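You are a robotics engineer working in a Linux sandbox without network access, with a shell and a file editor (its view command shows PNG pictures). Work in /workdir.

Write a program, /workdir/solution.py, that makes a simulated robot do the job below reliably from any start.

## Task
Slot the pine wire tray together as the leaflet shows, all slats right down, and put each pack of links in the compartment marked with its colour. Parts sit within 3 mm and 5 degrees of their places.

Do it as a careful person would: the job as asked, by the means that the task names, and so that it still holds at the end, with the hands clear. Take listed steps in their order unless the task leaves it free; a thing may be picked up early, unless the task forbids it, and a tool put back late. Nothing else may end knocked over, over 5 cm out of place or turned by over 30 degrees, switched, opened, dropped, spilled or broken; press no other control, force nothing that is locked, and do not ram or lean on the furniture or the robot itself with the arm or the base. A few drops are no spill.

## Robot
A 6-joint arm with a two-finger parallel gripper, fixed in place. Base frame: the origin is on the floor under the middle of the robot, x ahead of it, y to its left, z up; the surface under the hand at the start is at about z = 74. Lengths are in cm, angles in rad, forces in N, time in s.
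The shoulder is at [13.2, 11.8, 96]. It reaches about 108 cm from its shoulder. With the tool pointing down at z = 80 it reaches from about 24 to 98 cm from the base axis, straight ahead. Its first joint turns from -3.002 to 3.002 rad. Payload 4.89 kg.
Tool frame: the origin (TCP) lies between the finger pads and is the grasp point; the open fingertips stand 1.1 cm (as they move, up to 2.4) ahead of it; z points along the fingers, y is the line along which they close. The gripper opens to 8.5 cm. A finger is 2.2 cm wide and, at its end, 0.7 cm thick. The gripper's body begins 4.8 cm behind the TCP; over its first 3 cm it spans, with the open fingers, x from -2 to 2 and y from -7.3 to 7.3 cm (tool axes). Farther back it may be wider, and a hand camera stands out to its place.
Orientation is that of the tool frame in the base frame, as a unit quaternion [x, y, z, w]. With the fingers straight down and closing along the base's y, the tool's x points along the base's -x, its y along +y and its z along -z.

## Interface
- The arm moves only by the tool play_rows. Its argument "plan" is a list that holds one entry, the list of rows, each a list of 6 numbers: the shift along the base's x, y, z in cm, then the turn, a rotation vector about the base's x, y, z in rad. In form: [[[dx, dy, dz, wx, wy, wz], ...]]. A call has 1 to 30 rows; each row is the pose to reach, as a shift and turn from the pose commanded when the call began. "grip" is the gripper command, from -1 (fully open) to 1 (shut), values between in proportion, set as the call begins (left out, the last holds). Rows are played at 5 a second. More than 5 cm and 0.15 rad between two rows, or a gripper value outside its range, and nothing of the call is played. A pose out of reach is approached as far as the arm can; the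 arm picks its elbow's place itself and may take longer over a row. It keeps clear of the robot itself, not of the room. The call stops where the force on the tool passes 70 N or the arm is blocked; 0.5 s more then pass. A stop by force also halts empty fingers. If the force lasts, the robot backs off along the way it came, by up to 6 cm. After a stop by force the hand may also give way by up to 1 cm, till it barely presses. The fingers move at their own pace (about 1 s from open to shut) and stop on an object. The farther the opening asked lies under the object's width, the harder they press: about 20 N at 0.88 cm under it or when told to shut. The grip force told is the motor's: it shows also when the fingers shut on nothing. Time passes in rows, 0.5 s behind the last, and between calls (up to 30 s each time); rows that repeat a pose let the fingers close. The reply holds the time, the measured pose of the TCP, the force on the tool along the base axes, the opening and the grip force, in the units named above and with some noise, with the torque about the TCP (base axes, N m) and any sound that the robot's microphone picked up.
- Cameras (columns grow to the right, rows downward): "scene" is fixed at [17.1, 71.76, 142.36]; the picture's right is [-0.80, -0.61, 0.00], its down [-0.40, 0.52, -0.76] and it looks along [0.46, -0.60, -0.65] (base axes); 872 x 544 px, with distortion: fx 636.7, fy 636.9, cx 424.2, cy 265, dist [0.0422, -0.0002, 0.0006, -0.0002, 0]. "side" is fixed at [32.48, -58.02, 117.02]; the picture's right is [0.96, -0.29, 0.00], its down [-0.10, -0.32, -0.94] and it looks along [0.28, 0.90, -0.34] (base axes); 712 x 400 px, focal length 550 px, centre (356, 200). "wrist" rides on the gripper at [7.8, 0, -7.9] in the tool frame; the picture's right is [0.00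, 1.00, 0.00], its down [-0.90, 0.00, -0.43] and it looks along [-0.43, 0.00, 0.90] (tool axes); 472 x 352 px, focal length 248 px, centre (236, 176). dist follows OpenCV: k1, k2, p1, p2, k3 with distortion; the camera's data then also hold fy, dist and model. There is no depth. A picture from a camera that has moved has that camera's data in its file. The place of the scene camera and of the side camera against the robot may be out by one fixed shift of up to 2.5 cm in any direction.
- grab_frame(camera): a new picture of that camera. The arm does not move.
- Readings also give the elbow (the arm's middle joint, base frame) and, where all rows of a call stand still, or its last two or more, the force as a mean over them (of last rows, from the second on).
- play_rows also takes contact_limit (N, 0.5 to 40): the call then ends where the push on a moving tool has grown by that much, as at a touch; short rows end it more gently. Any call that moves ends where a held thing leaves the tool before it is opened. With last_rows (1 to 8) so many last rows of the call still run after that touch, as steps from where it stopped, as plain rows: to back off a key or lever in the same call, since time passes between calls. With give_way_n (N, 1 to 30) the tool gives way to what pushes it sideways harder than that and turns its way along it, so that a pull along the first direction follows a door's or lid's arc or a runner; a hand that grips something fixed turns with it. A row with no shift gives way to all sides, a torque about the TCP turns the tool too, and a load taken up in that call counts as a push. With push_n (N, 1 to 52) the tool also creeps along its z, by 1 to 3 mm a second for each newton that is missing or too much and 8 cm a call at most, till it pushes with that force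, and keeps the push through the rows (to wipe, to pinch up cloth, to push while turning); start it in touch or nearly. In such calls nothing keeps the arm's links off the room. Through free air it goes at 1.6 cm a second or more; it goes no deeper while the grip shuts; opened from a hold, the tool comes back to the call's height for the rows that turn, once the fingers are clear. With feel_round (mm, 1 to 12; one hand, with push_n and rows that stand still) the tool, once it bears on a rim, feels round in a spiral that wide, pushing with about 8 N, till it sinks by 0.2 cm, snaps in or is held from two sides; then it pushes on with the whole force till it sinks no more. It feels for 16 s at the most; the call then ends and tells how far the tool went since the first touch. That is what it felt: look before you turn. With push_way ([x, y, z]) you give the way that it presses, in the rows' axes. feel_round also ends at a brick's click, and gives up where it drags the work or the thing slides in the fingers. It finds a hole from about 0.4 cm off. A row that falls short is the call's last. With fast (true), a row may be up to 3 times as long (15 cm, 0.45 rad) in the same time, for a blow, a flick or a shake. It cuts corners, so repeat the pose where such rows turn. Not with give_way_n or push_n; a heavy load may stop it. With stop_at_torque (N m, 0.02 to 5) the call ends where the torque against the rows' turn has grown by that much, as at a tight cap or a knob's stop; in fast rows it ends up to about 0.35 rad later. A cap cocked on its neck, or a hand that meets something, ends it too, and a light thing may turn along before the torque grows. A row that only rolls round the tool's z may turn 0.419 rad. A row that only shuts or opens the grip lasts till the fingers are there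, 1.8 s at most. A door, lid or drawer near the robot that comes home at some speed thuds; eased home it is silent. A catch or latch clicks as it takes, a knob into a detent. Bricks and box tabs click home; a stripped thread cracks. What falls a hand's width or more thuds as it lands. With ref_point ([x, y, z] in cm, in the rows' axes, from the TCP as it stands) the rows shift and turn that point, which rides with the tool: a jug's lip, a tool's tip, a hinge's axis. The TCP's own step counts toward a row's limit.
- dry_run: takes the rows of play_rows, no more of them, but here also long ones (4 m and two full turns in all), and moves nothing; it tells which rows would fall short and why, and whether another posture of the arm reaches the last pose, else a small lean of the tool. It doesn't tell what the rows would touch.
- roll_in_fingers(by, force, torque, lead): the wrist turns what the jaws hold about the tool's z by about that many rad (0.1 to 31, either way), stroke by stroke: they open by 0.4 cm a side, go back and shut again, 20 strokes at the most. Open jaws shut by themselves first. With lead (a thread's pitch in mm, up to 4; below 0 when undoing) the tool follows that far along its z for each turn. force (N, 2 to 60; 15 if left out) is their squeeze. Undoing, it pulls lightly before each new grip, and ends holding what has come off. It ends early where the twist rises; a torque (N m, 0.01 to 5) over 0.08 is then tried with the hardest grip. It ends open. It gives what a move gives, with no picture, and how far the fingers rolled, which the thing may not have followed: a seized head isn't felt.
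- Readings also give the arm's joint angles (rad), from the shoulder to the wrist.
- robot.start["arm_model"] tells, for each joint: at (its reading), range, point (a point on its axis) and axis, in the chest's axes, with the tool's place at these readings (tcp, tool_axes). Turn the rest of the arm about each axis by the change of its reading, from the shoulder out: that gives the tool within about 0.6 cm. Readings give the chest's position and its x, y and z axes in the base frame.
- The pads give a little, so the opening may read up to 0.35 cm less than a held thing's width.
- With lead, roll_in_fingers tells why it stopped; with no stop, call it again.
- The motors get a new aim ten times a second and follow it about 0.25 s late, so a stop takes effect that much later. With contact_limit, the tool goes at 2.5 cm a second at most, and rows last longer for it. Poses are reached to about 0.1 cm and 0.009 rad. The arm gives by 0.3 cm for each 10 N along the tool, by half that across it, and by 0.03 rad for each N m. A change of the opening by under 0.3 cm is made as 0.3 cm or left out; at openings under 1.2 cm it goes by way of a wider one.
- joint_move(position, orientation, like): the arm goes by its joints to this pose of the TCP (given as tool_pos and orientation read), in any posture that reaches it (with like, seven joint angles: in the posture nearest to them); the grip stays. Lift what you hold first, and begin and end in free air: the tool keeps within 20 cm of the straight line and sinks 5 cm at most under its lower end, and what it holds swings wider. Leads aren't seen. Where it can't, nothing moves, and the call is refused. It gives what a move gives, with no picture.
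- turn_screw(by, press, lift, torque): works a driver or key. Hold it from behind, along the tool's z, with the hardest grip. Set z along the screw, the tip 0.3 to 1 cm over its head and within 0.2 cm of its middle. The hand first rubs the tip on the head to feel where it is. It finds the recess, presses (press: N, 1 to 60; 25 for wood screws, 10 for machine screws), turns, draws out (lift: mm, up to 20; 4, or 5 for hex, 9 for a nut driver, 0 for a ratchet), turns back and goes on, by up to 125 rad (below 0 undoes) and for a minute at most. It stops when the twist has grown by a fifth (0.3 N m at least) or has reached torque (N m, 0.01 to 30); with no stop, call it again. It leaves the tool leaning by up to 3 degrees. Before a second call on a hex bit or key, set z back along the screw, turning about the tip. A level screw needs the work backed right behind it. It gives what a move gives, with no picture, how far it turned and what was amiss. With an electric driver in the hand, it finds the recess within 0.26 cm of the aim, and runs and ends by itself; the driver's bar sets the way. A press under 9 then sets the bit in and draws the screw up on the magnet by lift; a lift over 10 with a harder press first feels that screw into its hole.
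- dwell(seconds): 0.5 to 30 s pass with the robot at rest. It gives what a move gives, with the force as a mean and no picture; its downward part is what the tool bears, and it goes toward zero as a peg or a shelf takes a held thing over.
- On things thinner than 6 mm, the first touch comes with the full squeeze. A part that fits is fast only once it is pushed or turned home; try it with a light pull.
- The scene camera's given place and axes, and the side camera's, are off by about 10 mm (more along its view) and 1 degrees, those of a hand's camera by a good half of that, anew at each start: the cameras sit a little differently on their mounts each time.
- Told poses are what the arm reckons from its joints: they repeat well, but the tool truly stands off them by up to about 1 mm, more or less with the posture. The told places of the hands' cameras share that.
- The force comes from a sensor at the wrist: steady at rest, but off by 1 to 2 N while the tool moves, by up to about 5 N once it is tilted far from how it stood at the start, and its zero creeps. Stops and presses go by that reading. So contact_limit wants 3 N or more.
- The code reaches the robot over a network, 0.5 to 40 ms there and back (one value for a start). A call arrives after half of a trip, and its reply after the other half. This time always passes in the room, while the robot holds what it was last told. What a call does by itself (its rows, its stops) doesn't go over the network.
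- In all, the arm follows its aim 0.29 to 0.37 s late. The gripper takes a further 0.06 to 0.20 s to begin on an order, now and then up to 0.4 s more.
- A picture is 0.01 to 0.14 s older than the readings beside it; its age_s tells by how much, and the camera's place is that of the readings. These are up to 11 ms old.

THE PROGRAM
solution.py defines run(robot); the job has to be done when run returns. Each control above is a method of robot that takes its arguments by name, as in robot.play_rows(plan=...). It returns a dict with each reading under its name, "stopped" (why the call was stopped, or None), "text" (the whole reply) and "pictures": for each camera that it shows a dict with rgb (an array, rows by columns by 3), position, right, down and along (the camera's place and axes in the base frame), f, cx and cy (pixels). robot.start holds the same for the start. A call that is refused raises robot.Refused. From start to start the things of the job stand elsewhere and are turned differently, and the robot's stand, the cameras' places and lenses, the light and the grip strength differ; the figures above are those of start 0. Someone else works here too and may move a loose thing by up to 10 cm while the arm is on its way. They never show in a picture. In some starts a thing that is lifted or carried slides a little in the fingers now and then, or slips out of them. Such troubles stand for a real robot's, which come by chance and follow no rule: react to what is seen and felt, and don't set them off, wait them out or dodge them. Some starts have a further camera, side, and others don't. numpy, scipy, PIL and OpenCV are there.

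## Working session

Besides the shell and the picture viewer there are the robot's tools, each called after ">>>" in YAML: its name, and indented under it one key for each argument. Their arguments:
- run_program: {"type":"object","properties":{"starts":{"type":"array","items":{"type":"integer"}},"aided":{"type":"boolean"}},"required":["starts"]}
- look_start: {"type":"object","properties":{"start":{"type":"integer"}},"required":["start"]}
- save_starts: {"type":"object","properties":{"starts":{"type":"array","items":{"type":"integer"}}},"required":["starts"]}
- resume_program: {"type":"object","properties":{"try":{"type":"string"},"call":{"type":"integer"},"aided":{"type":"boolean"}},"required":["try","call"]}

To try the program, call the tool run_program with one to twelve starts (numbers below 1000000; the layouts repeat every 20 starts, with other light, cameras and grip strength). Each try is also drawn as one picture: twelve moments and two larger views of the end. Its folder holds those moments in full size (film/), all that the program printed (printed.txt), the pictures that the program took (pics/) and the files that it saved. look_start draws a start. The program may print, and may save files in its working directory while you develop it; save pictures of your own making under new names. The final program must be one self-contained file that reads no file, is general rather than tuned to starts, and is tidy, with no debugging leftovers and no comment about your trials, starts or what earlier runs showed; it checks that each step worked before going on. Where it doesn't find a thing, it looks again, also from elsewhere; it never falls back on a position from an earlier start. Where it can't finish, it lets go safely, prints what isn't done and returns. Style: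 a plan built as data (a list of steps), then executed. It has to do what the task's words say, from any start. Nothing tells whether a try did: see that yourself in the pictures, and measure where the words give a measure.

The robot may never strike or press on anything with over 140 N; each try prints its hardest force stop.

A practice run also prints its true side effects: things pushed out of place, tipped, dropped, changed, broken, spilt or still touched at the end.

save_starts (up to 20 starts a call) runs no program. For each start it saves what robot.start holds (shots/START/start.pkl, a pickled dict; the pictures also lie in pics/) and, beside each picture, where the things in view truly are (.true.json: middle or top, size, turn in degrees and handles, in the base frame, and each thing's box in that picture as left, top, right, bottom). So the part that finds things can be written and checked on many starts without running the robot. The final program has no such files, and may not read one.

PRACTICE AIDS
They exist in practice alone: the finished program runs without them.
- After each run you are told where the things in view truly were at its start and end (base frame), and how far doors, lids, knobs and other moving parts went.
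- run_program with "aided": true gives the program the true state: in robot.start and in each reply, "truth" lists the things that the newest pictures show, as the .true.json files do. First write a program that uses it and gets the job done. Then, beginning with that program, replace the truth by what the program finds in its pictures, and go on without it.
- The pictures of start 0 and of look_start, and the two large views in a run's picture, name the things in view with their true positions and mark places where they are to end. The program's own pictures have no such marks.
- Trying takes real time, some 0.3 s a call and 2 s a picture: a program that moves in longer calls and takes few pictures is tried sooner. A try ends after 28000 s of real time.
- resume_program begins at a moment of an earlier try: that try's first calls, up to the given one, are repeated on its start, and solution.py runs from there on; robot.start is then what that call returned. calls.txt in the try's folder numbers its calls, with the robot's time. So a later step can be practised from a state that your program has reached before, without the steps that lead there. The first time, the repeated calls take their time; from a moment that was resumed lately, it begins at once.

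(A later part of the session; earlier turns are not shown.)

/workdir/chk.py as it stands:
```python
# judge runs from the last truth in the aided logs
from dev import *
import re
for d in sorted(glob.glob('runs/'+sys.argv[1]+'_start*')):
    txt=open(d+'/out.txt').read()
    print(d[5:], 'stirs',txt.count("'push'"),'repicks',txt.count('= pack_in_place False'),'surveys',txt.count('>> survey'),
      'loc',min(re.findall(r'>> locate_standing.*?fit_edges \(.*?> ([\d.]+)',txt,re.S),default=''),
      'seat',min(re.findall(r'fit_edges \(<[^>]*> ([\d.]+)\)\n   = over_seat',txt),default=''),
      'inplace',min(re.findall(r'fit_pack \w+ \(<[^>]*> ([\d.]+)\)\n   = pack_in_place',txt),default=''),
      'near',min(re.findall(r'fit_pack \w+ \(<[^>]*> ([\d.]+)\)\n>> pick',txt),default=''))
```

>>> run_program:
  starts: [100,121,142,163,184,205,226,247,268,289,310,331]
  aided: false

```text
start 100: the program ran to its end; ended at 762 s after 396 calls; force stops 0; side effects: none; picture: runs/021_start100/film.png
truly, at the start (base frame, cm): long notched slat middle [64.5, 41.0, 77.9], turned 0.0 degrees; long notched slat middle [64.5, 45.5, 77.9], turned 0.0 degrees; long notched slat middle [64.5, 50.0, 77.9], turned 0.0 degrees; short notched slat middle [64.5, 3.0, 77.5], turned -90.0 degrees; short notched slat middle [64.5, -1.0, 77.5], turned -90.0 degrees; short notched slat middle [64.5, -5.0, 77.5], turned -90.0 degrees; short notched slat middle [64.5, -9.0, 77.5], turned -90.0 degrees; red link pack middle [52.5, 18.5, 76.1], turned 0.0 degrees; blue link pack middle [46.6, 30.6, 75.1], turned 89.0 degrees; black link pack middle [45.1, 23.2, 75.1], turned 71.0 degrees; green link pack middle [52.5, 8.5, 76.1], turned 0.0 degrees; white link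 pack middle [52.5, 28.5, 76.1], turned 0.0 degrees; yellow link pack middle [52.5, 13.5, 76.1], turned 0.0 degrees; tray kit board middle [64.5, 21.0, 75.3], turned -90.0 degrees; grooved pine floor middle [68.0, 21.0, 75.7], turned -90.0 degrees
truly, at the end (base frame, cm): long notched slat middle [75.9, 21.0, 78.5], turned -91.0 degrees; long notched slat middle [68.3, 21.1, 78.5], turned 89.0 degrees; long notched slat middle [60.7, 21.2, 78.5], turned -91.0 degrees; short notched slat middle [68.5, 32.5, 78.9], turned -91.0 degrees; short notched slat middle [68.2, 9.7, 78.9], turned -91.0 degrees; short notched slat middle [68.4, 24.9, 78.9], turned -91.0 degrees; short notched slat middle [68.3, 17.3, 78.9], turned -91.0 degrees; red link pack middle [72.3, 28.5, 77.5], turned 89.0 degrees; blue link pack middle [72.2, 21.0, 77.5], turned 89.0 degrees; black link pack middle [72.2, 13.4, 77.5], turned 90.0 degrees; green link pack middle [64.7, 28.6, 77.5], turned 89.0 degrees; white link pack middle [64.6, 21.1, 77.5], turned 89.0 degrees; yellow link pack middle [64.5, 13.5, 77.5], turned 89.0 degrees; tray kit board middle [64.5, 21.0, 75.3], turned -90.0 degrees; grooved pine floor middle [68.3, 21.0, 75.7], turned -91.0 degrees
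The tray is slotted together and stocked.
sim t 762.4 pics 74 real 1486

start 121: the program ran to its end; ended at 1311 s after 670 calls; force stops 0; side effects: none; picture: runs/021_start121/film.png
truly, at the start (base frame, cm): long notched slat middle [69.5, 41.0, 77.9], turned 0.0 degrees; long notched slat middle [69.5, 45.5, 77.9], turned 0.0 degrees; long notched slat middle [69.5, 50.0, 77.9], turned 0.0 degrees; short notched slat middle [69.5, 3.0, 77.5], turned -90.0 degrees; short notched slat middle [69.5, -1.0, 77.5], turned -90.0 degrees; short notched slat middle [69.5, -5.0, 77.5], turned -90.0 degrees; short notched slat middle [69.5, -9.0, 77.5], turned -90.0 degrees; red link pack middle [57.5, 18.5, 76.1], turned 0.0 degrees; blue link pack middle [53.1, 34.8, 76.1], turned 55.0 degrees; black link pack middle [51.3, 22.0, 75.1], turned 83.0 degrees; green link pack middle [57.5, 8.5, 76.1], turned 0.0 degrees; white link pack middle [57.5, 28.5, 76.1], turned 0.0 degrees; yellow link pack middle [57.5, 13.5, 76.1], turned 0.0 degrees
truly, at the end (base frame, cm): long notched slat middle [80.3, 21.1, 78.5], turned 90.0 degrees; long notched slat middle [72.7, 21.1, 78.5], turned 90.0 degrees; long notched slat middle [65.1, 21.0, 78.5], turned 90.0 degrees; short notched slat middle [72.7, 32.5, 78.9], turned -90.0 degrees; short notched slat middle [72.8, 9.7, 78.9], turned -90.0 degrees; short notched slat middle [72.7, 24.9, 78.9], turned -90.0 degrees; short notched slat middle [72.8, 17.3, 78.9], turned -90.0 degrees; red link pack middle [76.6, 28.7, 77.5], turned 90.0 degrees; blue link pack middle [76.7, 21.1, 77.5], turned 90.0 degrees; black link pack middle [76.8, 13.5, 77.5], turned 91.0 degrees; green link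 pack middle [69.0, 28.8, 77.5], turned -90.0 degrees; white link pack middle [66.7, 21.1, 77.5], turned -90.0 degrees; yellow link pack middle [69.1, 13.6, 77.5], turned -89.0 degrees; tray kit board middle [69.5, 21.0, 75.3], turned -90.0 degrees; grooved pine floor middle [72.7, 21.0, 75.7], turned -90.0 degrees
near middle: (row 4: the held thing left the tool; the commanded pose is no
near middle: (row 2: the force on the tool changed by as much as was asked;
near middle: the white pack is not where it was
Not done: near middle
sim t 1311.4 pics 186 real 2176

start 142: the program ran to its end; ended at 810 s after 417 calls; force stops 0; side effects: none; picture: runs/021_start142/film.png
truly, at the start (base frame, cm): long notched slat middle [74.5, 51.0, 77.9], turned 0.0 degrees; long notched slat middle [74.5, 55.5, 77.9], turned 0.0 degrees; long notched slat middle [74.5, 60.0, 77.9], turned 0.0 degrees; short notched slat middle [74.5, 13.0, 77.5], turned -90.0 degrees; short notched slat middle [74.5, 9.0, 77.5], turned -90.0 degrees; short notched slat middle [74.5, 5.0, 77.5], turned -90.0 degrees; short notched slat middle [74.5, 1.0, 77.5], turned -90.0 degrees; red link pack middle [62.5, 28.5, 76.1], turned 0.0 degrees; blue link pack middle [63.2, 45.6, 76.1], turned 129.0 degrees; black link pack middle [55.6, 35.4, 75.1], turned -91.0 degrees; green link pack middle [62.5, 18.5, 76.1], turned 0.0 degrees; white link pack middle [62.5, 38.5, 76.1], turned 0.0 degrees; yellow link pack middle [62.5, 23.5, 76.1], turned 0.0 degrees; tray kit board middle [74.5, 31.0, 75.3], turned -90.0 degrees; grooved pine floor middle [78.0, 31.0, 75.7], turned -90.0 degrees
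truly, at the end (base frame, cm): long notched slat middle [85.7, 31.0, 78.5], turned -90.0 degrees; long notched slat middle [78.1, 31.0, 78.5], turned -90.0 degrees; long notched slat middle [70.5, 31.0, 78.5], turned 90.0 degrees; short notched slat middle [78.1, 42.4, 78.9], turned -90.0 degrees; short notched slat middle [78.1, 19.6, 78.9], turned -90.0 degrees; short notched slat middle [78.1, 34.7, 78.9], turned -90.0 degrees; short notched slat middle [78.1, 27.2, 78.9], turned -90.0 degrees; red link pack middle [81.9, 38.5, 77.5], turned 89.0 degrees; blue link pack middle [81.9, 31.0, 77.5], turned 89.0 degrees; black link pack middle [82.0, 23.4, 77.5], turned -90.0 degrees; green link pack middle [74.4, 38.7, 77.5], turned -90.0 degrees; white link pack middle [74.5, 30.9, 77.5], turned 90.0 degrees; yellow link pack middle [74.3, 23.5, 77.5], turned -91.0 degrees; tray kit board middle [74.5, 31.0, 75.3], turned -90.0 degrees; grooved pine floor middle [78.0, 31.0, 75.7], turned -90.0 degrees
far middle: (row 5: the held thing left the tool; the commanded pose is now
The tray is slotted together and stocked.
sim t 810.4 pics 84 real 1488

start 163: the program ran to its end; ended at 729 s after 391 calls; force stops 0; side effects: none; picture: runs/021_start163/film.png
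truly, at the start (base frame, cm): long notched slat middle [69.5, 41.0, 77.9], turned 0.0 degrees; long notched slat middle [69.5, 45.5, 77.9], turned 0.0 degrees; long notched slat middle [69.5, 50.0, 77.9], turned 0.0 degrees; short notched slat middle [69.5, 3.0, 77.5], turned -90.0 degrees; short notched slat middle [69.5, -1.0, 77.5], turned -90.0 degrees; short notched slat middle [69.5, -5.0, 77.5], turned -90.0 degrees; short notched slat middle [69.5, -9.0, 77.5], turned -90.0 degrees; red link pack middle [57.5, 18.5, 76.1], turned 0.0 degrees; blue link pack middle [51.4, 33.9, 75.7], turned 154.0 degrees; black link pack middle [57.5, 23.5, 76.1], turned 0.0 degrees; green link pack middle [57.5, 8.5, 76.1], turned 0.0 degrees; white link pack middle [57.5, 28.5, 76.1], turned 0.0 degrees; yellow link pack middle [57.5, 13.5, 76.1], turned 0.0 degrees; tray kit board middle [69.5, 21.0, 75.3], turned -90.0 degrees; grooved pine floor middle [73.0, 21.0, 75.7], turned -90.0 degrees
truly, at the end (base frame, cm): long notched slat middle [80.7, 21.1, 78.5], turned -90.0 degrees; long notched slat middle [73.1, 21.0, 78.5], turned 90.0 degrees; long notched slat middle [65.5, 21.0, 78.5], turned 90.0 degrees; short notched slat middle [73.1, 32.4, 78.9], turned -90.0 degrees; short notched slat middle [73.1, 9.6, 78.9], turned -90.0 degrees; short notched slat middle [73.1, 24.8, 78.9], turned -90.0 degrees; short notched slat middle [73.1, 17.2, 78.9], turned -90.0 degrees; red link pack middle [76.9, 28.7, 77.5], turned -90.0 degrees; blue link pack middle [76.9, 21.0, 77.5], turned -90.0 degrees; black link pack middle [76.9, 13.5, 77.5], turned -90.0 degrees; green link pack middle [69.4, 28.8, 77.5], turned -89.0 degrees; white link pack middle [69.4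, 21.1, 77.5], turned -90.0 degrees; yellow link pack middle [69.3, 13.5, 77.5], turned -90.0 degrees; tray kit board middle [69.5, 21.0, 75.3], turned -90.0 degrees; grooved pine floor middle [73.0, 21.0, 75.7], turned -90.0 degrees
The tray is slotted together and stocked.
sim t 728.6 pics 74 real 1473

start 184: the program ran to its end; ended at 1070 s after 544 calls; force stops 0; side effects: none; picture: runs/021_start184/film.png
truly, at the start (base frame, cm): long notched slat middle [69.5, 41.0, 77.9], turned 0.0 degrees; long notched slat middle [69.5, 45.5, 77.9], turned 0.0 degrees; long notched slat middle [69.5, 50.0, 77.9], turned 0.0 degrees; short notched slat middle [69.5, 3.0, 77.5], turned -90.0 degrees; short notched slat middle [69.5, -1.0, 77.5], turned -90.0 degrees; short notched slat middle [69.5, -5.0, 77.5], turned -90.0 degrees; short notched slat middle [69.5, -9.0, 77.5], turned -90.0 degrees; red link pack middle [57.5, 18.5, 76.1], turned 0.0 degrees; blue link pack middle [57.5, 33.5, 76.1], turned 0.0 degrees; black link pack middle [50.5, 26.4, 75.1], turned -86.0 degrees; green link pack middle [57.5, 8.5, 76.1], turned 0.0 degrees; white link pack middle [57.5, 28.5, 76.1], turned 0.0 degrees; yellow link pack middle [57.5, 13.5, 76.1], turned 0.0 degrees; tray kit board middle [69.5, 21.0, 75.3], turned -90.0 degrees; grooved pine floor middle [73.0, 21.0, 75.7], turned -90.0 degrees
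truly, at the end (base frame, cm): long notched slat middle [80.7, 21.1, 78.5], turned -90.0 degrees; long notched slat middle [73.1, 21.1, 78.5], turned 90.0 degrees; long notched slat middle [65.5, 21.1, 78.5], turned -90.0 degrees; short notched slat middle [73.1, 32.5, 78.9], turned -90.0 degrees; short notched slat middle [73.1, 9.7, 78.9], turned -90.0 degrees; short notched slat middle [73.1, 24.9, 78.9], turned -90.0 degrees; short notched slat middle [73.1, 17.3, 78.9], turned -90.0 degrees; red link pack middle [77.0, 28.7, 77.5], turned 90.0 degrees; blue link pack middle [76.9, 21.1, 77.5], turned 90.0 degrees; black link pack middle [77.0, 13.5, 77.5], turned -90.0 degrees; green link pack middle [69.4, 28.8, 77.5], turned -90.0 degrees; white link pack middle [69.4, 21.2, 77.5], turned -90.0 degrees; yellow link pack middle [69.4, 13.5, 77.5], turned 90.0 degrees; tray kit board middle [69.5, 21.0, 75.3], turned -90.0 degrees; grooved pine floor middle [73.1, 21.1, 75.7], turned -90.0 degrees
near long slat: the long slat has slid in the fingers
right end short slat: (row 5: the held thing left the tool; the commanded p
near right: (row 8: the held thing left the tool; the commanded pose is now
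The tray is slotted together and stocked.
sim t 1070.1 pics 131 real 1888

start 205: the program ran to its end; ended at 1087 s after 566 calls; force stops 0; side effects: none; picture: runs/021_start205/film.png
truly, at the start (base frame, cm): long notched slat middle [79.5, 31.0, 77.9], turned 0.0 degrees; long notched slat middle [79.5, 35.5, 77.9], turned 0.0 degrees; long notched slat middle [79.5, 40.0, 77.9], turned 0.0 degrees; short notched slat middle [79.5, -7.0, 77.5], turned -90.0 degrees; short notched slat middle [79.5, -11.0, 77.5], turned -90.0 degrees; short notched slat middle [79.5, -15.0, 77.5], turned -90.0 degrees; short notched slat middle [79.5, -19.0, 77.5], turned -90.0 degrees; red link pack middle [67.5, 8.5, 76.1], turned 0.0 degrees; blue link pack middle [66.6, 26.8, 76.1], turned -173.0 degrees; black link pack middle [60.5, 11.2, 75.1], turned 112.0 degrees; green link pack middle [65.5, -1.5, 76.1], turned -154.0 degrees; white link pack middle [68.8, 16.3, 76.1], turned 58.0 degrees; yellow link pack middle [67.5, 3.5, 76.1], turned 0.0 degrees; tray kit board middle [79.5, 11.0, 75.3], turned -90.0 degrees; grooved pine floor middle [83.0, 11.0, 75.7], turned -90.0 degrees
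truly, at the end (base frame, cm): long notched slat middle [90.7, 11.0, 78.5], turned 90.0 degrees; long notched slat middle [83.1, 11.0, 78.5], turned -90.0 degrees; long notched slat middle [75.5, 11.0, 78.5], turned 90.0 degrees; short notched slat middle [83.1, 22.4, 78.9], turned -90.0 degrees; short notched slat middle [83.1, -0.4, 78.9], turned -90.0 degrees; short notched slat middle [83.1, 14.8, 78.9], turned -90.0 degrees; short notched slat middle [83.1, 7.2, 78.9], turned -90.0 degrees; red link pack middle [86.9, 18.6, 77.5], turned 91.0 degrees; blue link pack middle [86.9, 10.9, 77.5], turned -90.0 degrees; black link pack middle [87.0, 3.4, 77.5], turned 90.0 degrees; green link pack middle [79.3, 18.6, 77.5], turned -90.0 degrees; white link pack middle [79.3, 10.9, 77.5], turned 90.0 degrees; yellow link pack middle [79.3, 3.5, 77.5], turned -90.0 degrees; tray kit board middle [79.5, 11.0, 75.3], turned -90.0 degrees; grooved pine floor middle [83.0, 11.0, 75.7], turned -90.0 degrees
near long slat: the long slat has slid in the fingers
far left: the red pack has moved
far left: (row 4: the held thing left the tool; the commanded pose is now t
far middle: (row 5: the held thing left the tool; the commanded pose is now
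The tray is slotted together and stocked.
sim t 1086.7 pics 143 real 1875

start 226: the program ran to its end; ended at 779 s after 408 calls; force stops 0; side effects: none; picture: runs/021_start226/film.png
truly, at the start (base frame, cm): long notched slat middle [69.5, 31.0, 77.9], turned 0.0 degrees; long notched slat middle [69.5, 35.5, 77.9], turned 0.0 degrees; long notched slat middle [69.5, 40.0, 77.9], turned 0.0 degrees; short notched slat middle [69.5, -7.0, 77.5], turned -90.0 degrees; short notched slat middle [69.5, -11.0, 77.5], turned -90.0 degrees; short notched slat middle [69.5, -15.0, 77.5], turned -90.0 degrees; short notched slat middle [69.5, -19.0, 77.5], turned -90.0 degrees; red link pack middle [57.5, 8.5, 76.1], turned 0.0 degrees; blue link pack middle [56.3, 27.0, 76.1], turned 13.0 degrees; black link pack middle [50.4, 11.1, 75.1], turned -90.0 degrees; green link pack middle [50.7, -1.0, 75.1], turned -71.0 degrees; white link pack middle [50.7, 18.4, 75.6], turned 3.0 degrees; yellow link pack middle [57.5, 3.5, 76.1], turned 0.0 degrees
truly, at the end (base frame, cm): long notched slat middle [80.7, 11.0, 78.5], turned -90.0 degrees; long notched slat middle [73.1, 11.0, 78.5], turned -90.0 degrees; long notched slat middle [65.5, 11.0, 78.5], turned 90.0 degrees; short notched slat middle [73.1, 22.4, 78.9], turned -90.0 degrees; short notched slat middle [73.1, -0.4, 78.9], turned -90.0 degrees; short notched slat middle [73.1, 14.8, 78.9], turned -90.0 degrees; short notched slat middle [73.1, 7.2, 78.9], turned -90.0 degrees; red link pack middle [76.9, 18.6, 77.5], turned 90.0 degrees; blue link pack middle [77.0, 10.9, 77.5], turned 90.0 degrees; black link pack middle [77.0, 3.3, 77.5], turned -90.0 degrees; green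 link pack middle [69.4, 18.8, 77.5], turned -90.0 degrees; white link pack middle [69.3, 11.2, 77.5], turned -90.0 degrees; yellow link pack middle [69.4, 3.6, 77.5], turned -89.0 degrees; tray kit board middle [69.5, 11.0, 75.3], turned -90.0 degrees; grooved pine floor middle [73.0, 11.0, 75.7], turned -90.0 degrees
The tray is slotted together and stocked.
sim t 779.1 pics 77 real 1504

start 247: the program ran to its end; ended at 986 s after 483 calls; force stops 0; side effects: none; picture: runs/021_start247/film.png
truly, at the start (base frame, cm): long notched slat middle [69.5, 46.0, 77.9], turned 0.0 degrees; long notched slat middle [69.5, 50.5, 77.9], turned 0.0 degrees; long notched slat middle [69.5, 55.0, 77.9], turned 0.0 degrees; short notched slat middle [69.5, 8.0, 77.5], turned -90.0 degrees; short notched slat middle [69.5, 4.0, 77.5], turned -90.0 degrees; short notched slat middle [69.5, 0.0, 77.5], turned -90.0 degrees; short notched slat middle [69.5, -4.0, 77.5], turned -90.0 degrees; red link pack middle [57.5, 23.5, 76.1], turned 0.0 degrees; blue link pack middle [51.3, 40.5, 75.7], turned -151.0 degrees; black link pack middle [57.5, 28.5, 76.1], turned 0.0 degrees; green link pack middle [52.3, 14.0, 75.9], turned -163.0 degrees; white link pack middle [57.5, 33.5, 76.1], turned 0.0 degrees; yellow link pack middle [50.0, 20.1, 75.1], turned 89.0 degrees; tray kit board middle [69.5, 26.0, 75.3], turned -90.0 degrees; grooved pine floor middle [73.0, 26.0, 75.7], turned -90.0 degrees
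truly, at the end (base frame, cm): long notched slat middle [80.7, 26.1, 78.5], turned 90.0 degrees; long notched slat middle [73.1, 26.1, 78.5], turned 90.0 degrees; long notched slat middle [65.5, 26.1, 78.5], turned -90.0 degrees; short notched slat middle [73.1, 14.7, 78.9], turned -90.0 degrees; short notched slat middle [73.1, 37.5, 78.9], turned -90.0 degrees; short notched slat middle [73.1, 29.9, 78.9], turned -90.0 degrees; short notched slat middle [73.1, 22.3, 78.9], turned -90.0 degrees; red link pack middle [76.8, 33.6, 77.5], turned 90.0 degrees; blue link pack middle [76.9, 26.0, 77.5], turned -91.0 degrees; black link pack middle [76.9, 18.4, 77.5], turned 90.0 degrees; green link pack middle [69.3, 33.7, 77.5], turned -90.0 degrees; white link pack middle [69.3, 26.2, 77.5], turned -90.0 degrees; yellow link pack middle [69.4, 18.4, 77.5], turned 90.0 degrees; tray kit board middle [69.5, 26.0, 75.3], turned -90.0 degrees; grooved pine floor middle [73.0, 26.0, 75.7], turned -90.0 degrees
left end short slat: the short slat has slid in the fingers
far middle: (row 8: the held thing left the tool; the commanded pose is now
The tray is slotted together and stocked.
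sim t 985.7 pics 96 real 1798

start 268: the program ran to its end; ended at 915 s after 452 calls; force stops 0; side effects: none; picture: runs/021_start268/film.png
truly, at the start (base frame, cm): long notched slat middle [84.5, 46.0, 77.9], turned 0.0 degrees; long notched slat middle [84.5, 50.5, 77.9], turned 0.0 degrees; long notched slat middle [84.5, 55.0, 77.9], turned 0.0 degrees; short notched slat middle [84.5, 8.0, 77.5], turned -90.0 degrees; short notched slat middle [84.5, 4.0, 77.5], turned -90.0 degrees; short notched slat middle [84.5, 0.0, 77.5], turned -90.0 degrees; short notched slat middle [84.5, -4.0, 77.5], turned -90.0 degrees; red link pack middle [72.5, 23.5, 76.1], turned 0.0 degrees; blue link pack middle [70.5, 41.1, 76.1], turned 75.0 degrees; black link pack middle [72.5, 28.5, 76.1], turned 0.0 degrees; green link pack middle [72.5, 13.5, 76.1], turned 0.0 degrees; white link pack middle [72.5, 33.5, 76.1], turned 0.0 degrees; yellow link pack middle [65.1, 20.3, 75.1], turned -106.0 degrees
truly, at the end (base frame, cm): long notched slat middle [95.7, 26.1, 78.5], turned 90.0 degrees; long notched slat middle [88.2, 26.1, 78.5], turned 90.0 degrees; long notched slat middle [80.5, 26.1, 78.5], turned -90.0 degrees; short notched slat middle [88.1, 37.5, 78.9], turned -90.0 degrees; short notched slat middle [88.2, 14.7, 78.9], turned -90.0 degrees; short notched slat middle [88.1, 29.9, 78.9], turned -90.0 degrees; short notched slat middle [88.2, 22.3, 78.9], turned 90.0 degrees; red link pack middle [91.7, 33.7, 77.5], turned 90.0 degrees; blue link pack middle [91.9, 26.0, 77.5], turned 91.0 degrees; black link pack middle [91.9, 18.5, 77.5], turned -89.0 degrees; green link pack middle [84.4, 33.8, 77.5], turned -89.0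 degrees; white link pack middle [84.4, 26.1, 77.5], turned -89.0 degrees; yellow link pack middle [84.4, 18.5, 77.5], turned -89.0 degrees; tray kit board middle [84.5, 26.0, 75.3], turned -90.0 degrees; grooved pine floor middle [88.1, 26.1, 75.7], turned -90.0 degrees
right inner short slat: the short slat did not go into its slot
far left: (row 5: the held thing left the tool; the commanded pose is now t
The tray is slotted together and stocked.
sim t 915.4 pics 91 real 1776

start 289: the program ran to its end; ended at 866 s after 472 calls; force stops 0; side effects: none; picture: runs/021_start289/film.png
truly, at the start (base frame, cm): long notched slat middle [69.5, 36.0, 77.9], turned 0.0 degrees; long notched slat middle [69.5, 40.5, 77.9], turned 0.0 degrees; long notched slat middle [69.5, 45.0, 77.9], turned 0.0 degrees; short notched slat middle [69.5, -2.0, 77.5], turned -90.0 degrees; short notched slat middle [69.5, -6.0, 77.5], turned -90.0 degrees; short notched slat middle [69.5, -10.0, 77.5], turned -90.0 degrees; short notched slat middle [69.5, -14.0, 77.5], turned -90.0 degrees; red link pack middle [57.5, 13.5, 76.1], turned 0.0 degrees; blue link pack middle [50.8, 28.8, 75.1], turned -75.0 degrees; black link pack middle [57.5, 18.5, 76.1], turned 0.0 degrees; green link pack middle [57.5, 3.5, 76.1], turned 0.0 degrees; white link pack middle [57.5, 23.5, 76.1], turned 0.0 degrees; yellow link pack middle [57.5, 8.5, 76.1], turned 0.0 degrees
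truly, at the end (base frame, cm): long notched slat middle [80.7, 16.1, 78.5], turned -90.0 degrees; long notched slat middle [73.1, 16.1, 78.5], turned 90.0 degrees; long notched slat middle [65.5, 16.1, 78.5], turned -90.0 degrees; short notched slat middle [73.1, 27.5, 78.9], turned -90.0 degrees; short notched slat middle [73.1, 4.7, 78.9], turned -90.0 degrees; short notched slat middle [73.1, 19.9, 78.9], turned -90.0 degrees; short notched slat middle [73.1, 12.3, 78.9], turned -90.0 degrees; red link pack middle [76.9, 23.8, 77.5], turned 90.0 degrees; blue link pack middle [77.0, 16.1, 77.5], turned -90.0 degrees; black link pack middle [77.0, 8.4, 77.5], turned 90.0 degrees; green link pack middle [69.3, 23.8, 77.5], turned -91.0 degrees; white link pack middle [69.3, 16.1, 77.5], turned -90.0 degrees; yellow link pack middle [69.3, 8.6, 77.5], turned -89.0 degrees; tray kit board middle [69.5, 16.0, 75.3], turned -90.0 degrees; grooved pine floor middle [73.0, 16.0, 75.7], turned -90.0 degrees
near middle: the white pack has moved
The tray is slotted together and stocked.
sim t 865.6 pics 114 real 1623

start 310: the program ran to its end; ended at 672 s after 367 calls; force stops 0; side effects: none; picture: runs/021_start310/film.png
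truly, at the start (base frame, cm): long notched slat middle [69.5, 41.0, 77.9], turned 0.0 degrees; long notched slat middle [69.5, 45.5, 77.9], turned 0.0 degrees; long notched slat middle [69.5, 50.0, 77.9], turned 0.0 degrees; short notched slat middle [69.5, 3.0, 77.5], turned -90.0 degrees; short notched slat middle [69.5, -1.0, 77.5], turned -90.0 degrees; short notched slat middle [69.5, -5.0, 77.5], turned -90.0 degrees; short notched slat middle [69.5, -9.0, 77.5], turned -90.0 degrees; red link pack middle [57.5, 18.5, 76.1], turned 0.0 degrees; blue link pack middle [50.2, 36.0, 75.1], turned -86.0 degrees; black link pack middle [57.5, 23.5, 76.1], turned 0.0 degrees; green link pack middle [56.0, 7.0, 76.1], turned -19.0 degrees; white link pack middle [53.8, 28.8, 76.1], turned -27.0 degrees; yellow link pack middle [57.5, 13.5, 76.1], turned 0.0 degrees
truly, at the end (base frame, cm): long notched slat middle [80.6, 21.0, 78.5], turned -90.0 degrees; long notched slat middle [73.0, 21.0, 78.5], turned 90.0 degrees; long notched slat middle [65.4, 21.0, 78.5], turned 90.0 degrees; short notched slat middle [73.0, 32.4, 78.9], turned -90.0 degrees; short notched slat middle [73.0, 9.6, 78.9], turned -90.0 degrees; short notched slat middle [73.0, 24.8, 78.9], turned -90.0 degrees; short notched slat middle [73.0, 17.2, 78.9], turned -90.0 degrees; red link pack middle [77.0, 28.6, 77.5], turned 90.0 degrees; blue link pack middle [76.9, 21.0, 77.5], turned -90.0 degrees; black link pack middle [76.9, 13.3, 77.5], turned 90.0 degrees; green link pack middle [69.4, 28.6, 77.5], turned -90.0 degrees; white link pack middle [69.3, 21.0, 77.5], turned -90.0 degrees; yellow link pack middle [69.2, 13.4, 77.5], turned -89.0 degrees; tray kit board middle [69.5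, 21.0, 75.3], turned -90.0 degrees; grooved pine floor middle [73.0, 21.0, 75.7], turned -90.0 degrees
The tray is slotted together and stocked.
sim t 672.3 pics 71 real 1255

start 331: the program ran to its end; ended at 820 s after 416 calls; force stops 0; side effects: none; picture: runs/021_start331/film.png
truly, at the start (base frame, cm): long notched slat middle [69.5, 36.0, 77.9], turned 0.0 degrees; long notched slat middle [69.5, 40.5, 77.9], turned 0.0 degrees; long notched slat middle [69.5, 45.0, 77.9], turned 0.0 degrees; short notched slat middle [69.5, -2.0, 77.5], turned -90.0 degrees; short notched slat middle [69.5, -6.0, 77.5], turned -90.0 degrees; short notched slat middle [69.5, -10.0, 77.5], turned -90.0 degrees; short notched slat middle [69.5, -14.0, 77.5], turned -90.0 degrees; red link pack middle [51.5, 15.4, 75.1], turned -95.0 degrees; blue link pack middle [59.3, 28.5, 76.1], turned -4.0 degrees; black link pack middle [57.5, 18.5, 76.1], turned 0.0 degrees; green link pack middle [57.5, 3.5, 76.1], turned 0.0 degrees; white link pack middle [57.5, 23.5, 76.1], turned 0.0 degrees; yellow link pack middle [57.5, 8.5, 76.1], turned 0.0 degrees; grooved pine floor middle [73.0, 16.0, 75.7], turned -90.0 degrees; tray kit board middle [69.5, 16.0, 75.3], turned -90.0 degrees
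truly, at the end (base frame, cm): long notched slat middle [80.7, 16.0, 78.5], turned 90.0 degrees; long notched slat middle [73.2, 16.0, 78.5], turned -90.0 degrees; long notched slat middle [65.5, 16.0, 78.5], turned 90.0 degrees; short notched slat middle [73.2, 27.4, 78.9], turned -90.0 degrees; short notched slat middle [73.1, 4.6, 78.9], turned -90.0 degrees; short notched slat middle [73.2, 19.7, 78.9], turned -90.0 degrees; short notched slat middle [73.1, 12.2, 78.9], turned -90.0 degrees; red link pack middle [77.0, 23.7, 77.5], turned -90.0 degrees; blue link pack middle [77.0, 16.0, 77.5], turned -90.0 degrees; black link pack middle [77.0, 8.3, 77.5], turned 90.0 degrees; green link pack middle [69.5, 23.7, 77.5], turned -90.0 degrees; white link pack middle [69.4, 16.1, 77.5], turned -90.0 degrees; yellow link pack middle [69.4, 8.5, 77.5], turned -90.0 degrees; tray kit board middle [69.5, 16.0, 75.3], turned -90.0 degrees; grooved pine floor middle [73.1, 16.0, 75.7], turned -90.0 degrees
far middle: (row 5: the force on the tool changed by as much as was asked; 
The tray is slotted together and stocked.
sim t 820.3 pics 84 real 1556
```

```bash
cd /workdir && ls && wc -l src/* && cat build.sh && python chk.py 021 | head -60
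```

```text
M.pkl
S.pkl
aided2.py
an1.py
an2.py
an3.py
base.py
build.sh
cal0.npy
cal0.py
chk.py
dev.py
e_pack_old.py
exp1.py
exp2.py
exp3.py
exp4.py
exp_head.py
lg.sh
ll.py
mk_setup.py
mont.py
o1.txt
o2.txt
pics
rect.py
runs
shots
show.py
solution.py
src
src_old
src_v2
start0
sub.py
t1.py
t10.py
t11.py
t12.py
t13.py
t14.py
t15.py
t16.py
t17.py
t2.py
t3.py
t4.py
t5.py
t6.py
t7.py
t8.py
t9.py
v
  139 src/a_geom.py
  158 src/b_arm.py
  182 src/c_view.py
  179 src/d_find.py
  106 src/e_pack.py
  247 src/f_bench.py
  512 src/g_job.py
   63 src/z_devtail.py
 1586 total
#!/bin/bash
cd /workdir
if [ "$1" = final ]; then cat src/[a-y]_*.py > solution.py; else cat src/[a-z]_*.py > solution.py; fi
python -c "import solution" && wc -l solution.py
021_start100 stirs 2 repicks 0 surveys 1 loc 0.91 seat 0.57 inplace 0.71 near 0.83
021_start121 stirs 1 repicks 0 surveys 8 loc 0.95 seat 0.58 inplace 0.57 near 0.57
021_start142 stirs 0 repicks 0 surveys 2 loc 0.93 seat 0.70 inplace 0.73 near 0.82
021_start163 stirs 1 repicks 0 surveys 1 loc 0.90 seat 0.68 inplace 0.76 near 0.82
021_start184 stirs 2 repicks 0 surveys 4 loc 0.93 seat 0.57 inplace 0.69 near 0.39
021_start205 stirs 0 repicks 0 surveys 5 loc 0.97 seat 0.62 inplace 0.70 near 0.53
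021_start226 stirs 0 repicks 0 surveys 1 loc 0.94 seat 0.65 inplace 0.76 near 0.69
021_start247 stirs 0 repicks 0 surveys 3 loc 0.95 seat 0.52 inplace 0.75 near 0.78
021_start268 stirs 3 repicks 0 surveys 3 loc 0.95 seat 0.57 inplace 0.71 near 0.78
021_start289 stirs 1 repicks 0 surveys 2 loc 0.91 seat 0.62 inplace 0.71 near 0.81
021_start310 stirs 0 repicks 0 surveys 1 loc 0.95 seat 0.68 inplace 0.71 near 0.80
021_start331 stirs 2 repicks 0 surveys 2 loc 0.98 seat 0.58 inplace 0.66 near 0.80
```

```bash
cd /workdir && cat src/a_geom.py src/b_arm.py
```

```text
"""Slot the pine wire tray together and stock it with the six packs of links.

Lengths are in cm, angles in rad and forces in N.  A pose is a 4 x 4 matrix in the base frame.
A slat or pack has its origin in its middle, x along its length and z up.  The tray has its
origin in the middle of the floor plate's top and y along the grooves.  The hand has its origin
at the TCP, y along the closing line and z from the fingertips towards the wrist.
"""
from collections import namedtuple
from contextlib import suppress
from functools import cache, cached_property
from itertools import islice, product

import cv2
import numpy as np
from numpy.linalg import inv, norm
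from scipy.ndimage import gaussian_filter, gaussian_filter1d, map_coordinates
from scipy.optimize import least_squares
from scipy.spatial.transform import Rotation
from scipy.stats.qmc import Halton

DEG = np.pi / 180

# ---------------------------------------------------------------------------------- the kit

TABLE_HEIGHT = 74.0                     # as told; a first guess for the measured height
BOARD = (33.0, 70.0, 1.0)
PLATE = (18.4, 26.6, 1.4)
DOTS = list(product((-3.8, 3.8), (-7.6, 0.0, 7.6)))
DOT_RADIUS = 2.4
WALL_HEIGHT = 5.0                       # top of a seated slat over the plate
SLAT_THICKNESS = 0.6
NOTCH_MOUTH = 1.04
HOLDER = (1.8, 2.3, 1.6)
PACK = PACK_LENGTH, PACK_WIDTH, PACK_HEIGHT = 5.8, 2.6, 2.25    # a hexagonal bundle on a flat
UPENDED_PACK = (PACK_WIDTH, PACK_WIDTH, PACK_LENGTH)
LINK_ROWS = 0.33                        # spacing of the rows of links in a pack

# notches, holders and grips are places along a slat; notch_side is 1 for notches in its top edge
# and -1 for its bottom edge; travel is how far it slots in.  One that has slid in the fingers by
# more than most_slide is taken anew: held off its middle, a slat tips as it slides.
SlatKind = namedtuple('SlatKind', 'name count size notches notch_side holders grips travel most_slide')
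LONG = SlatKind('long slat', count=3, size=(25.4, SLAT_THICKNESS, 5.8), notches=(-11.4, -3.8, 3.8, 11.4),
                notch_side=1, holders=(-8, 8), grips=(0, -1.5), travel=0.8, most_slide=1.2)
SHORT = SlatKind('short slat', count=4, size=(17.8, SLAT_THICKNESS, 5.0), notches=(-7.6, 0, 7.6),
                 notch_side=-1, holders=(-3.8, 3.8), grips=(-1.9, -3.8), travel=5.0, most_slide=0.35)


# --------------------------------------------------------------------------------- geometry

def pose(x=0.0, y=0.0, z=0.0, yaw=0.0, pitch=0.0, roll=0.0):
    matrix = np.eye(4)
    matrix[:3, :3] = Rotation.from_euler('ZYX', (yaw, pitch, roll)).as_matrix()
    matrix[:3, 3] = x, y, z
    return matrix


def coords(matrix):
    """The inverse of pose(): x, y, z, yaw, pitch and roll."""
    return np.r_[matrix[:3, 3], Rotation.from_matrix(matrix[:3, :3]).as_euler('ZYX')]


def raised(matrix, by):
    return pose(z=by) @ matrix


def at_height(matrix, z):
    return raised(matrix, z - matrix[2, 3])


def carried(matrix, points):
    return np.asarray(points) @ matrix[:3, :3].T + matrix[:3, 3]


def unit(vectors):
    return vectors / (norm(vectors, axis=-1, keepdims=True) + 1e-12)


def spread(low, high, gap):
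    return np.linspace(low, high, int(np.ceil((high - low) / gap)) + 1)


HALF_TURN = pose(yaw=np.pi)


class Solid(namedtuple('Solid', 'pose normals halves')):
    """A convex body: all that lies between some pairs of parallel faces."""

    def distance(self, points):
        """How far the points lie outside (a lower bound); negative inside."""
        return (abs(carried(inv(self.pose), points) @ self.normals.T) - self.halves).max(-1)

    @property
    def top(self):
        """The height of a box's highest corner."""
        return self.pose[2, 3] + abs(self.pose[2, :3]) @ self.halves

    def lies_under(self, where):
        return self.distance(at_height(where, self.pose[2, 3])[:3, 3]) < 0

    def grown(self, margin):
        return self._replace(halves=self.halves + margin)

    def hides(self, eye, points):
        """Whether the body stands between the eye and each point."""
        back = inv(self.pose)
        start = carried(back, eye) @ self.normals.T
        run = carried(back, points) @ self.normals.T - start + 1e-9
        ends = np.array([(-self.halves - start) / run, (self.halves - start) / run])
        enter, leave = ends.min(0).max(-1), ends.max(0).min(-1)
        return (enter < leave) & (leave > 0) & ((1 - enter) * norm(points - eye, axis=-1) > 0.4)


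def box(middle, size):
    return Solid(middle, np.eye(3), np.array(size) / 2)


def pack_solid(middle):
    normals = [(1, 0, 0)] + [(0, np.sin(a), np.cos(a)) for a in (-60 * DEG, 0, 60 * DEG)]
    return Solid(middle, np.array(normals), np.array([PACK_LENGTH] + 3 * [PACK_HEIGHT]) / 2)


def corners(size):
    return np.array(list(product((-0.5, 0.5), repeat=3))) * size


def box_points(low, high, gap):
    """Points all over the faces of a box."""
    points = np.array(list(product(*(spread(a, b, gap) for a, b in zip(low, high)))))
    return points[(np.isclose(points, low) | np.isclose(points, high)).any(1)]


def solid_points(size, gap):
    return box_points(-np.array(size) / 2, np.array(size) / 2, gap)


def clearance(points, solids):
    return min(solid.distance(points).min() for solid in solids)


# ------------------------------------------------------------------------- the hand and arm

FULLY_OPEN = 8.5
DOWN = [0, 0, -1]
MOST_YAW = 135 * DEG                    # keeps the last joint inside its range
MOST_TILT = 50 * DEG
LEAST_STRETCH, MOST_STRETCH = 0.2, 0.985    # of the arm's full length
PLAY = np.repeat((0.08, 0.007), 3)      # how far the joints' play lets the hand stand off its aim
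TOOL_IN_HAND = Rotation.from_quat([0, 1, 0, 0])


class Setback(Exception):
    """A part of a step did not work; the step may be tried again."""


def grip_for(opening):
    return 1 - 2 * float(opening) / FULLY_OPEN


def tip_depth(opening):
    """How far the fingertips stand ahead of the TCP; they swing forward as they close."""
    return np.sqrt(5.75 ** 2 - (opening / 2 - 0.57) ** 2) - 3.3


@cache
def hand_points(opening):
    """Points over the fingertips, fingers, knuckles, palm and camera."""
    pad, tip = opening / 2, -tip_depth(opening)
    half = np.concatenate([box_points((-1.1, pad, tip), (1.1, pad + 0.75, tip + 0.6), 0.4),
                           box_points((-1.1, pad, tip + 0.6), (1.1, pad + 1.4, tip + 4.05), 0.5),
                           box_points((-1.35, pad, tip + 4.05), (1.35, pad + 3.2, 4.8), 0.55),
                           box_points((-2, 0, 4.8), (2, 7.3, 7.8), 1),
                           box_points((-10.5, 0, 7), (-6, 2.2, 10), 1)])
    return np.concatenate([half, half * (1, -1, 1)])


def hand_blockers(hand, opening):
    """Boxes that cover the fingers and the palm in the pictures of the hand's camera."""
    tip = -tip_depth(opening)
    fingers = [box(hand @ pose(0, side * (opening / 2 + 0.95), tip + 2), (2.8, 1.7, 4.6)) for side in (-1, 1)]
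    return fingers + [box(hand @ pose(z=tip + 7), (4.2, 16, 6))]


def hand_pose(reading):
    hand = pose(*reading['tool_pos'])
    hand[:3, :3] = (Rotation.from_quat(reading['orientation']) * TOOL_IN_HAND.inv()).as_matrix()
    return hand


class Arm:
    """Moves the hand to poses in the base frame, and knows how far it reaches."""

    def __init__(self, robot):
        self.robot = robot
        self.reading = robot.start
        self.aim = self.hand
        model = robot.start['arm_model']
        joints, axis = np.array(model['point']), np.array(model['axis'][1])
        self.foot = joints[0] + robot.start['chest position']
        self.length = sum(norm(np.cross(joints[b] - joints[a], axis)) for a, b in ((1, 3), (3, 4)))
        self.sideways = (joints[5] - joints[0]) @ axis
        self.wrist_length = abs((joints[6] - joints[5]) @ model['axis'][5])
        self.tool_length = abs((model['tcp'] - joints[5]) @ model['axis'][6])

    @property
    def hand(self):
        return hand_pose(self.reading)

    @property
    def opening(self):
        return self.reading['grip_width']

    def stretch(self, hand):
        """The share of the arm's full length that a pose of the hand takes."""
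        wrist = hand[:3, 3] + self.tool_length * hand[:3, 2] - self.foot
        heading = np.arctan2(wrist[1], wrist[0]) - np.arcsin(min(self.sideways / norm(wrist[:2]), 1))
        axis = np.array([-np.sin(heading), np.cos(heading), 0])
        return norm(wrist - self.sideways * axis - self.wrist_length * unit(np.cross(axis, hand[:3, 2]))) / self.length

    def can_take(self, hand):
        """Whether a pose keeps the wrist in its range and away from the robot itself."""
        return abs(coords(hand)[3]) < MOST_YAW and hand[2, 2] > np.cos(MOST_TILT) and self.stretch(hand) > LEAST_STRETCH

    def within_reach(self, hand):
        """The pose, drawn in towards the robot as far as the arm needs."""
        while self.stretch(hand) > MOST_STRETCH:
            hand = pose(*(0.1 * unit(self.foot[:2] - hand[:2, 3]))) @ hand
        return hand

    def rows(self, path):
        shifts = [(step - self.aim)[:3, 3] for step in path]
        turns = Rotation.from_matrix([(step @ inv(self.aim))[:3, :3] for step in path]).as_rotvec()
        return [np.c_[shifts, turns].tolist()]

    def can_follow(self, path):
        """Ask the robot whether it would get to each of some poses."""
        half_way = pose(*(coords(self.aim) + coords(path[0])) / 2)
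        with suppress(self.robot.Refused):
            return 'would fall short' not in self.robot.dry_run(plan=self.rows([half_way, *path]))['text']
        return False

    def play(self, path, **options):
        """Go through some poses, one a row.  Tells why it stopped short, if it did."""
        for first in range(0, len(path), 22):
            part = path[first:first + 22]
            try:
                self.reading = self.robot.play_rows(plan=self.rows(part), **options)
            except self.robot.Refused as refusal:
                raise Setback(f'a move was refused: {refusal}') from refusal
            if self.reading['stopped']:
                self.aim = self.hand
                return self.reading['stopped']
            self.aim = part[-1]
        return None

    def line(self, target, pace, rest):
        """The poses straight to a target at pace cm a row, and some rows of rest there."""
        start, way = coords(self.aim), coords(target) - coords(self.aim)
        count = int(max(norm(way[:3]) / pace, abs(way[3:]).sum() / min(0.045 * pace, 0.13))) + 1
        return [pose(*(start + way * k / count)) for k in range(1, count + 1)] + rest * [target]

    def move(self, target, pace=3.0, rest=1, **options):
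        """Move where nothing should be in the way."""
        stopped = self.play(self.line(target, pace, rest), **options)
        if stopped:
            raise Setback(f'a move was cut short ({stopped})')
        off = coords(self.hand) - coords(self.aim)
        if norm(off[:3]) > 3:
            self.aim = self.hand
            raise Setback('a move fell short')
        self.aim = pose(*(coords(self.hand) - np.clip(off, -PLAY, PLAY)))

    def touch(self, target, force, pace=0.25):
        """Go towards a target, at most till the hand pushes with a force; how far short it ends."""
        back = unit((self.aim - target)[:3, 3])
        stopped = self.play(self.line(target, pace, 2), contact_limit=force)
        short = (self.hand - target)[:3, 3] @ back
        if stopped:
            self.aim = pose(*(short * back)) @ target
        return short

    def lower(self, by, force, pace=0.25):
        """Go straight down by touch; the height that the hand gets to."""
        self.touch(raised(self.aim, -by), force, pace)
        return self.hand[2, 3]

    def stir(self, radius, force):
        """Circle round while pushing down with a force; the height that the hand gets to."""
        radii = np.interp(range(1, 22), (0, 3, 17, 20), (0, radius, radius, 0))
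        path = [pose(r * np.cos(k * 30 * DEG), r * np.sin(k * 30 * DEG)) @ self.aim for k, r in enumerate(radii)]
        self.play(path, push_n=force, push_way=DOWN)
        self.aim = at_height(self.aim, self.hand[2, 3])
        return self.hand[2, 3]

    def grip(self, opening):
        self.play(5 * [self.aim], grip=grip_for(opening))
```

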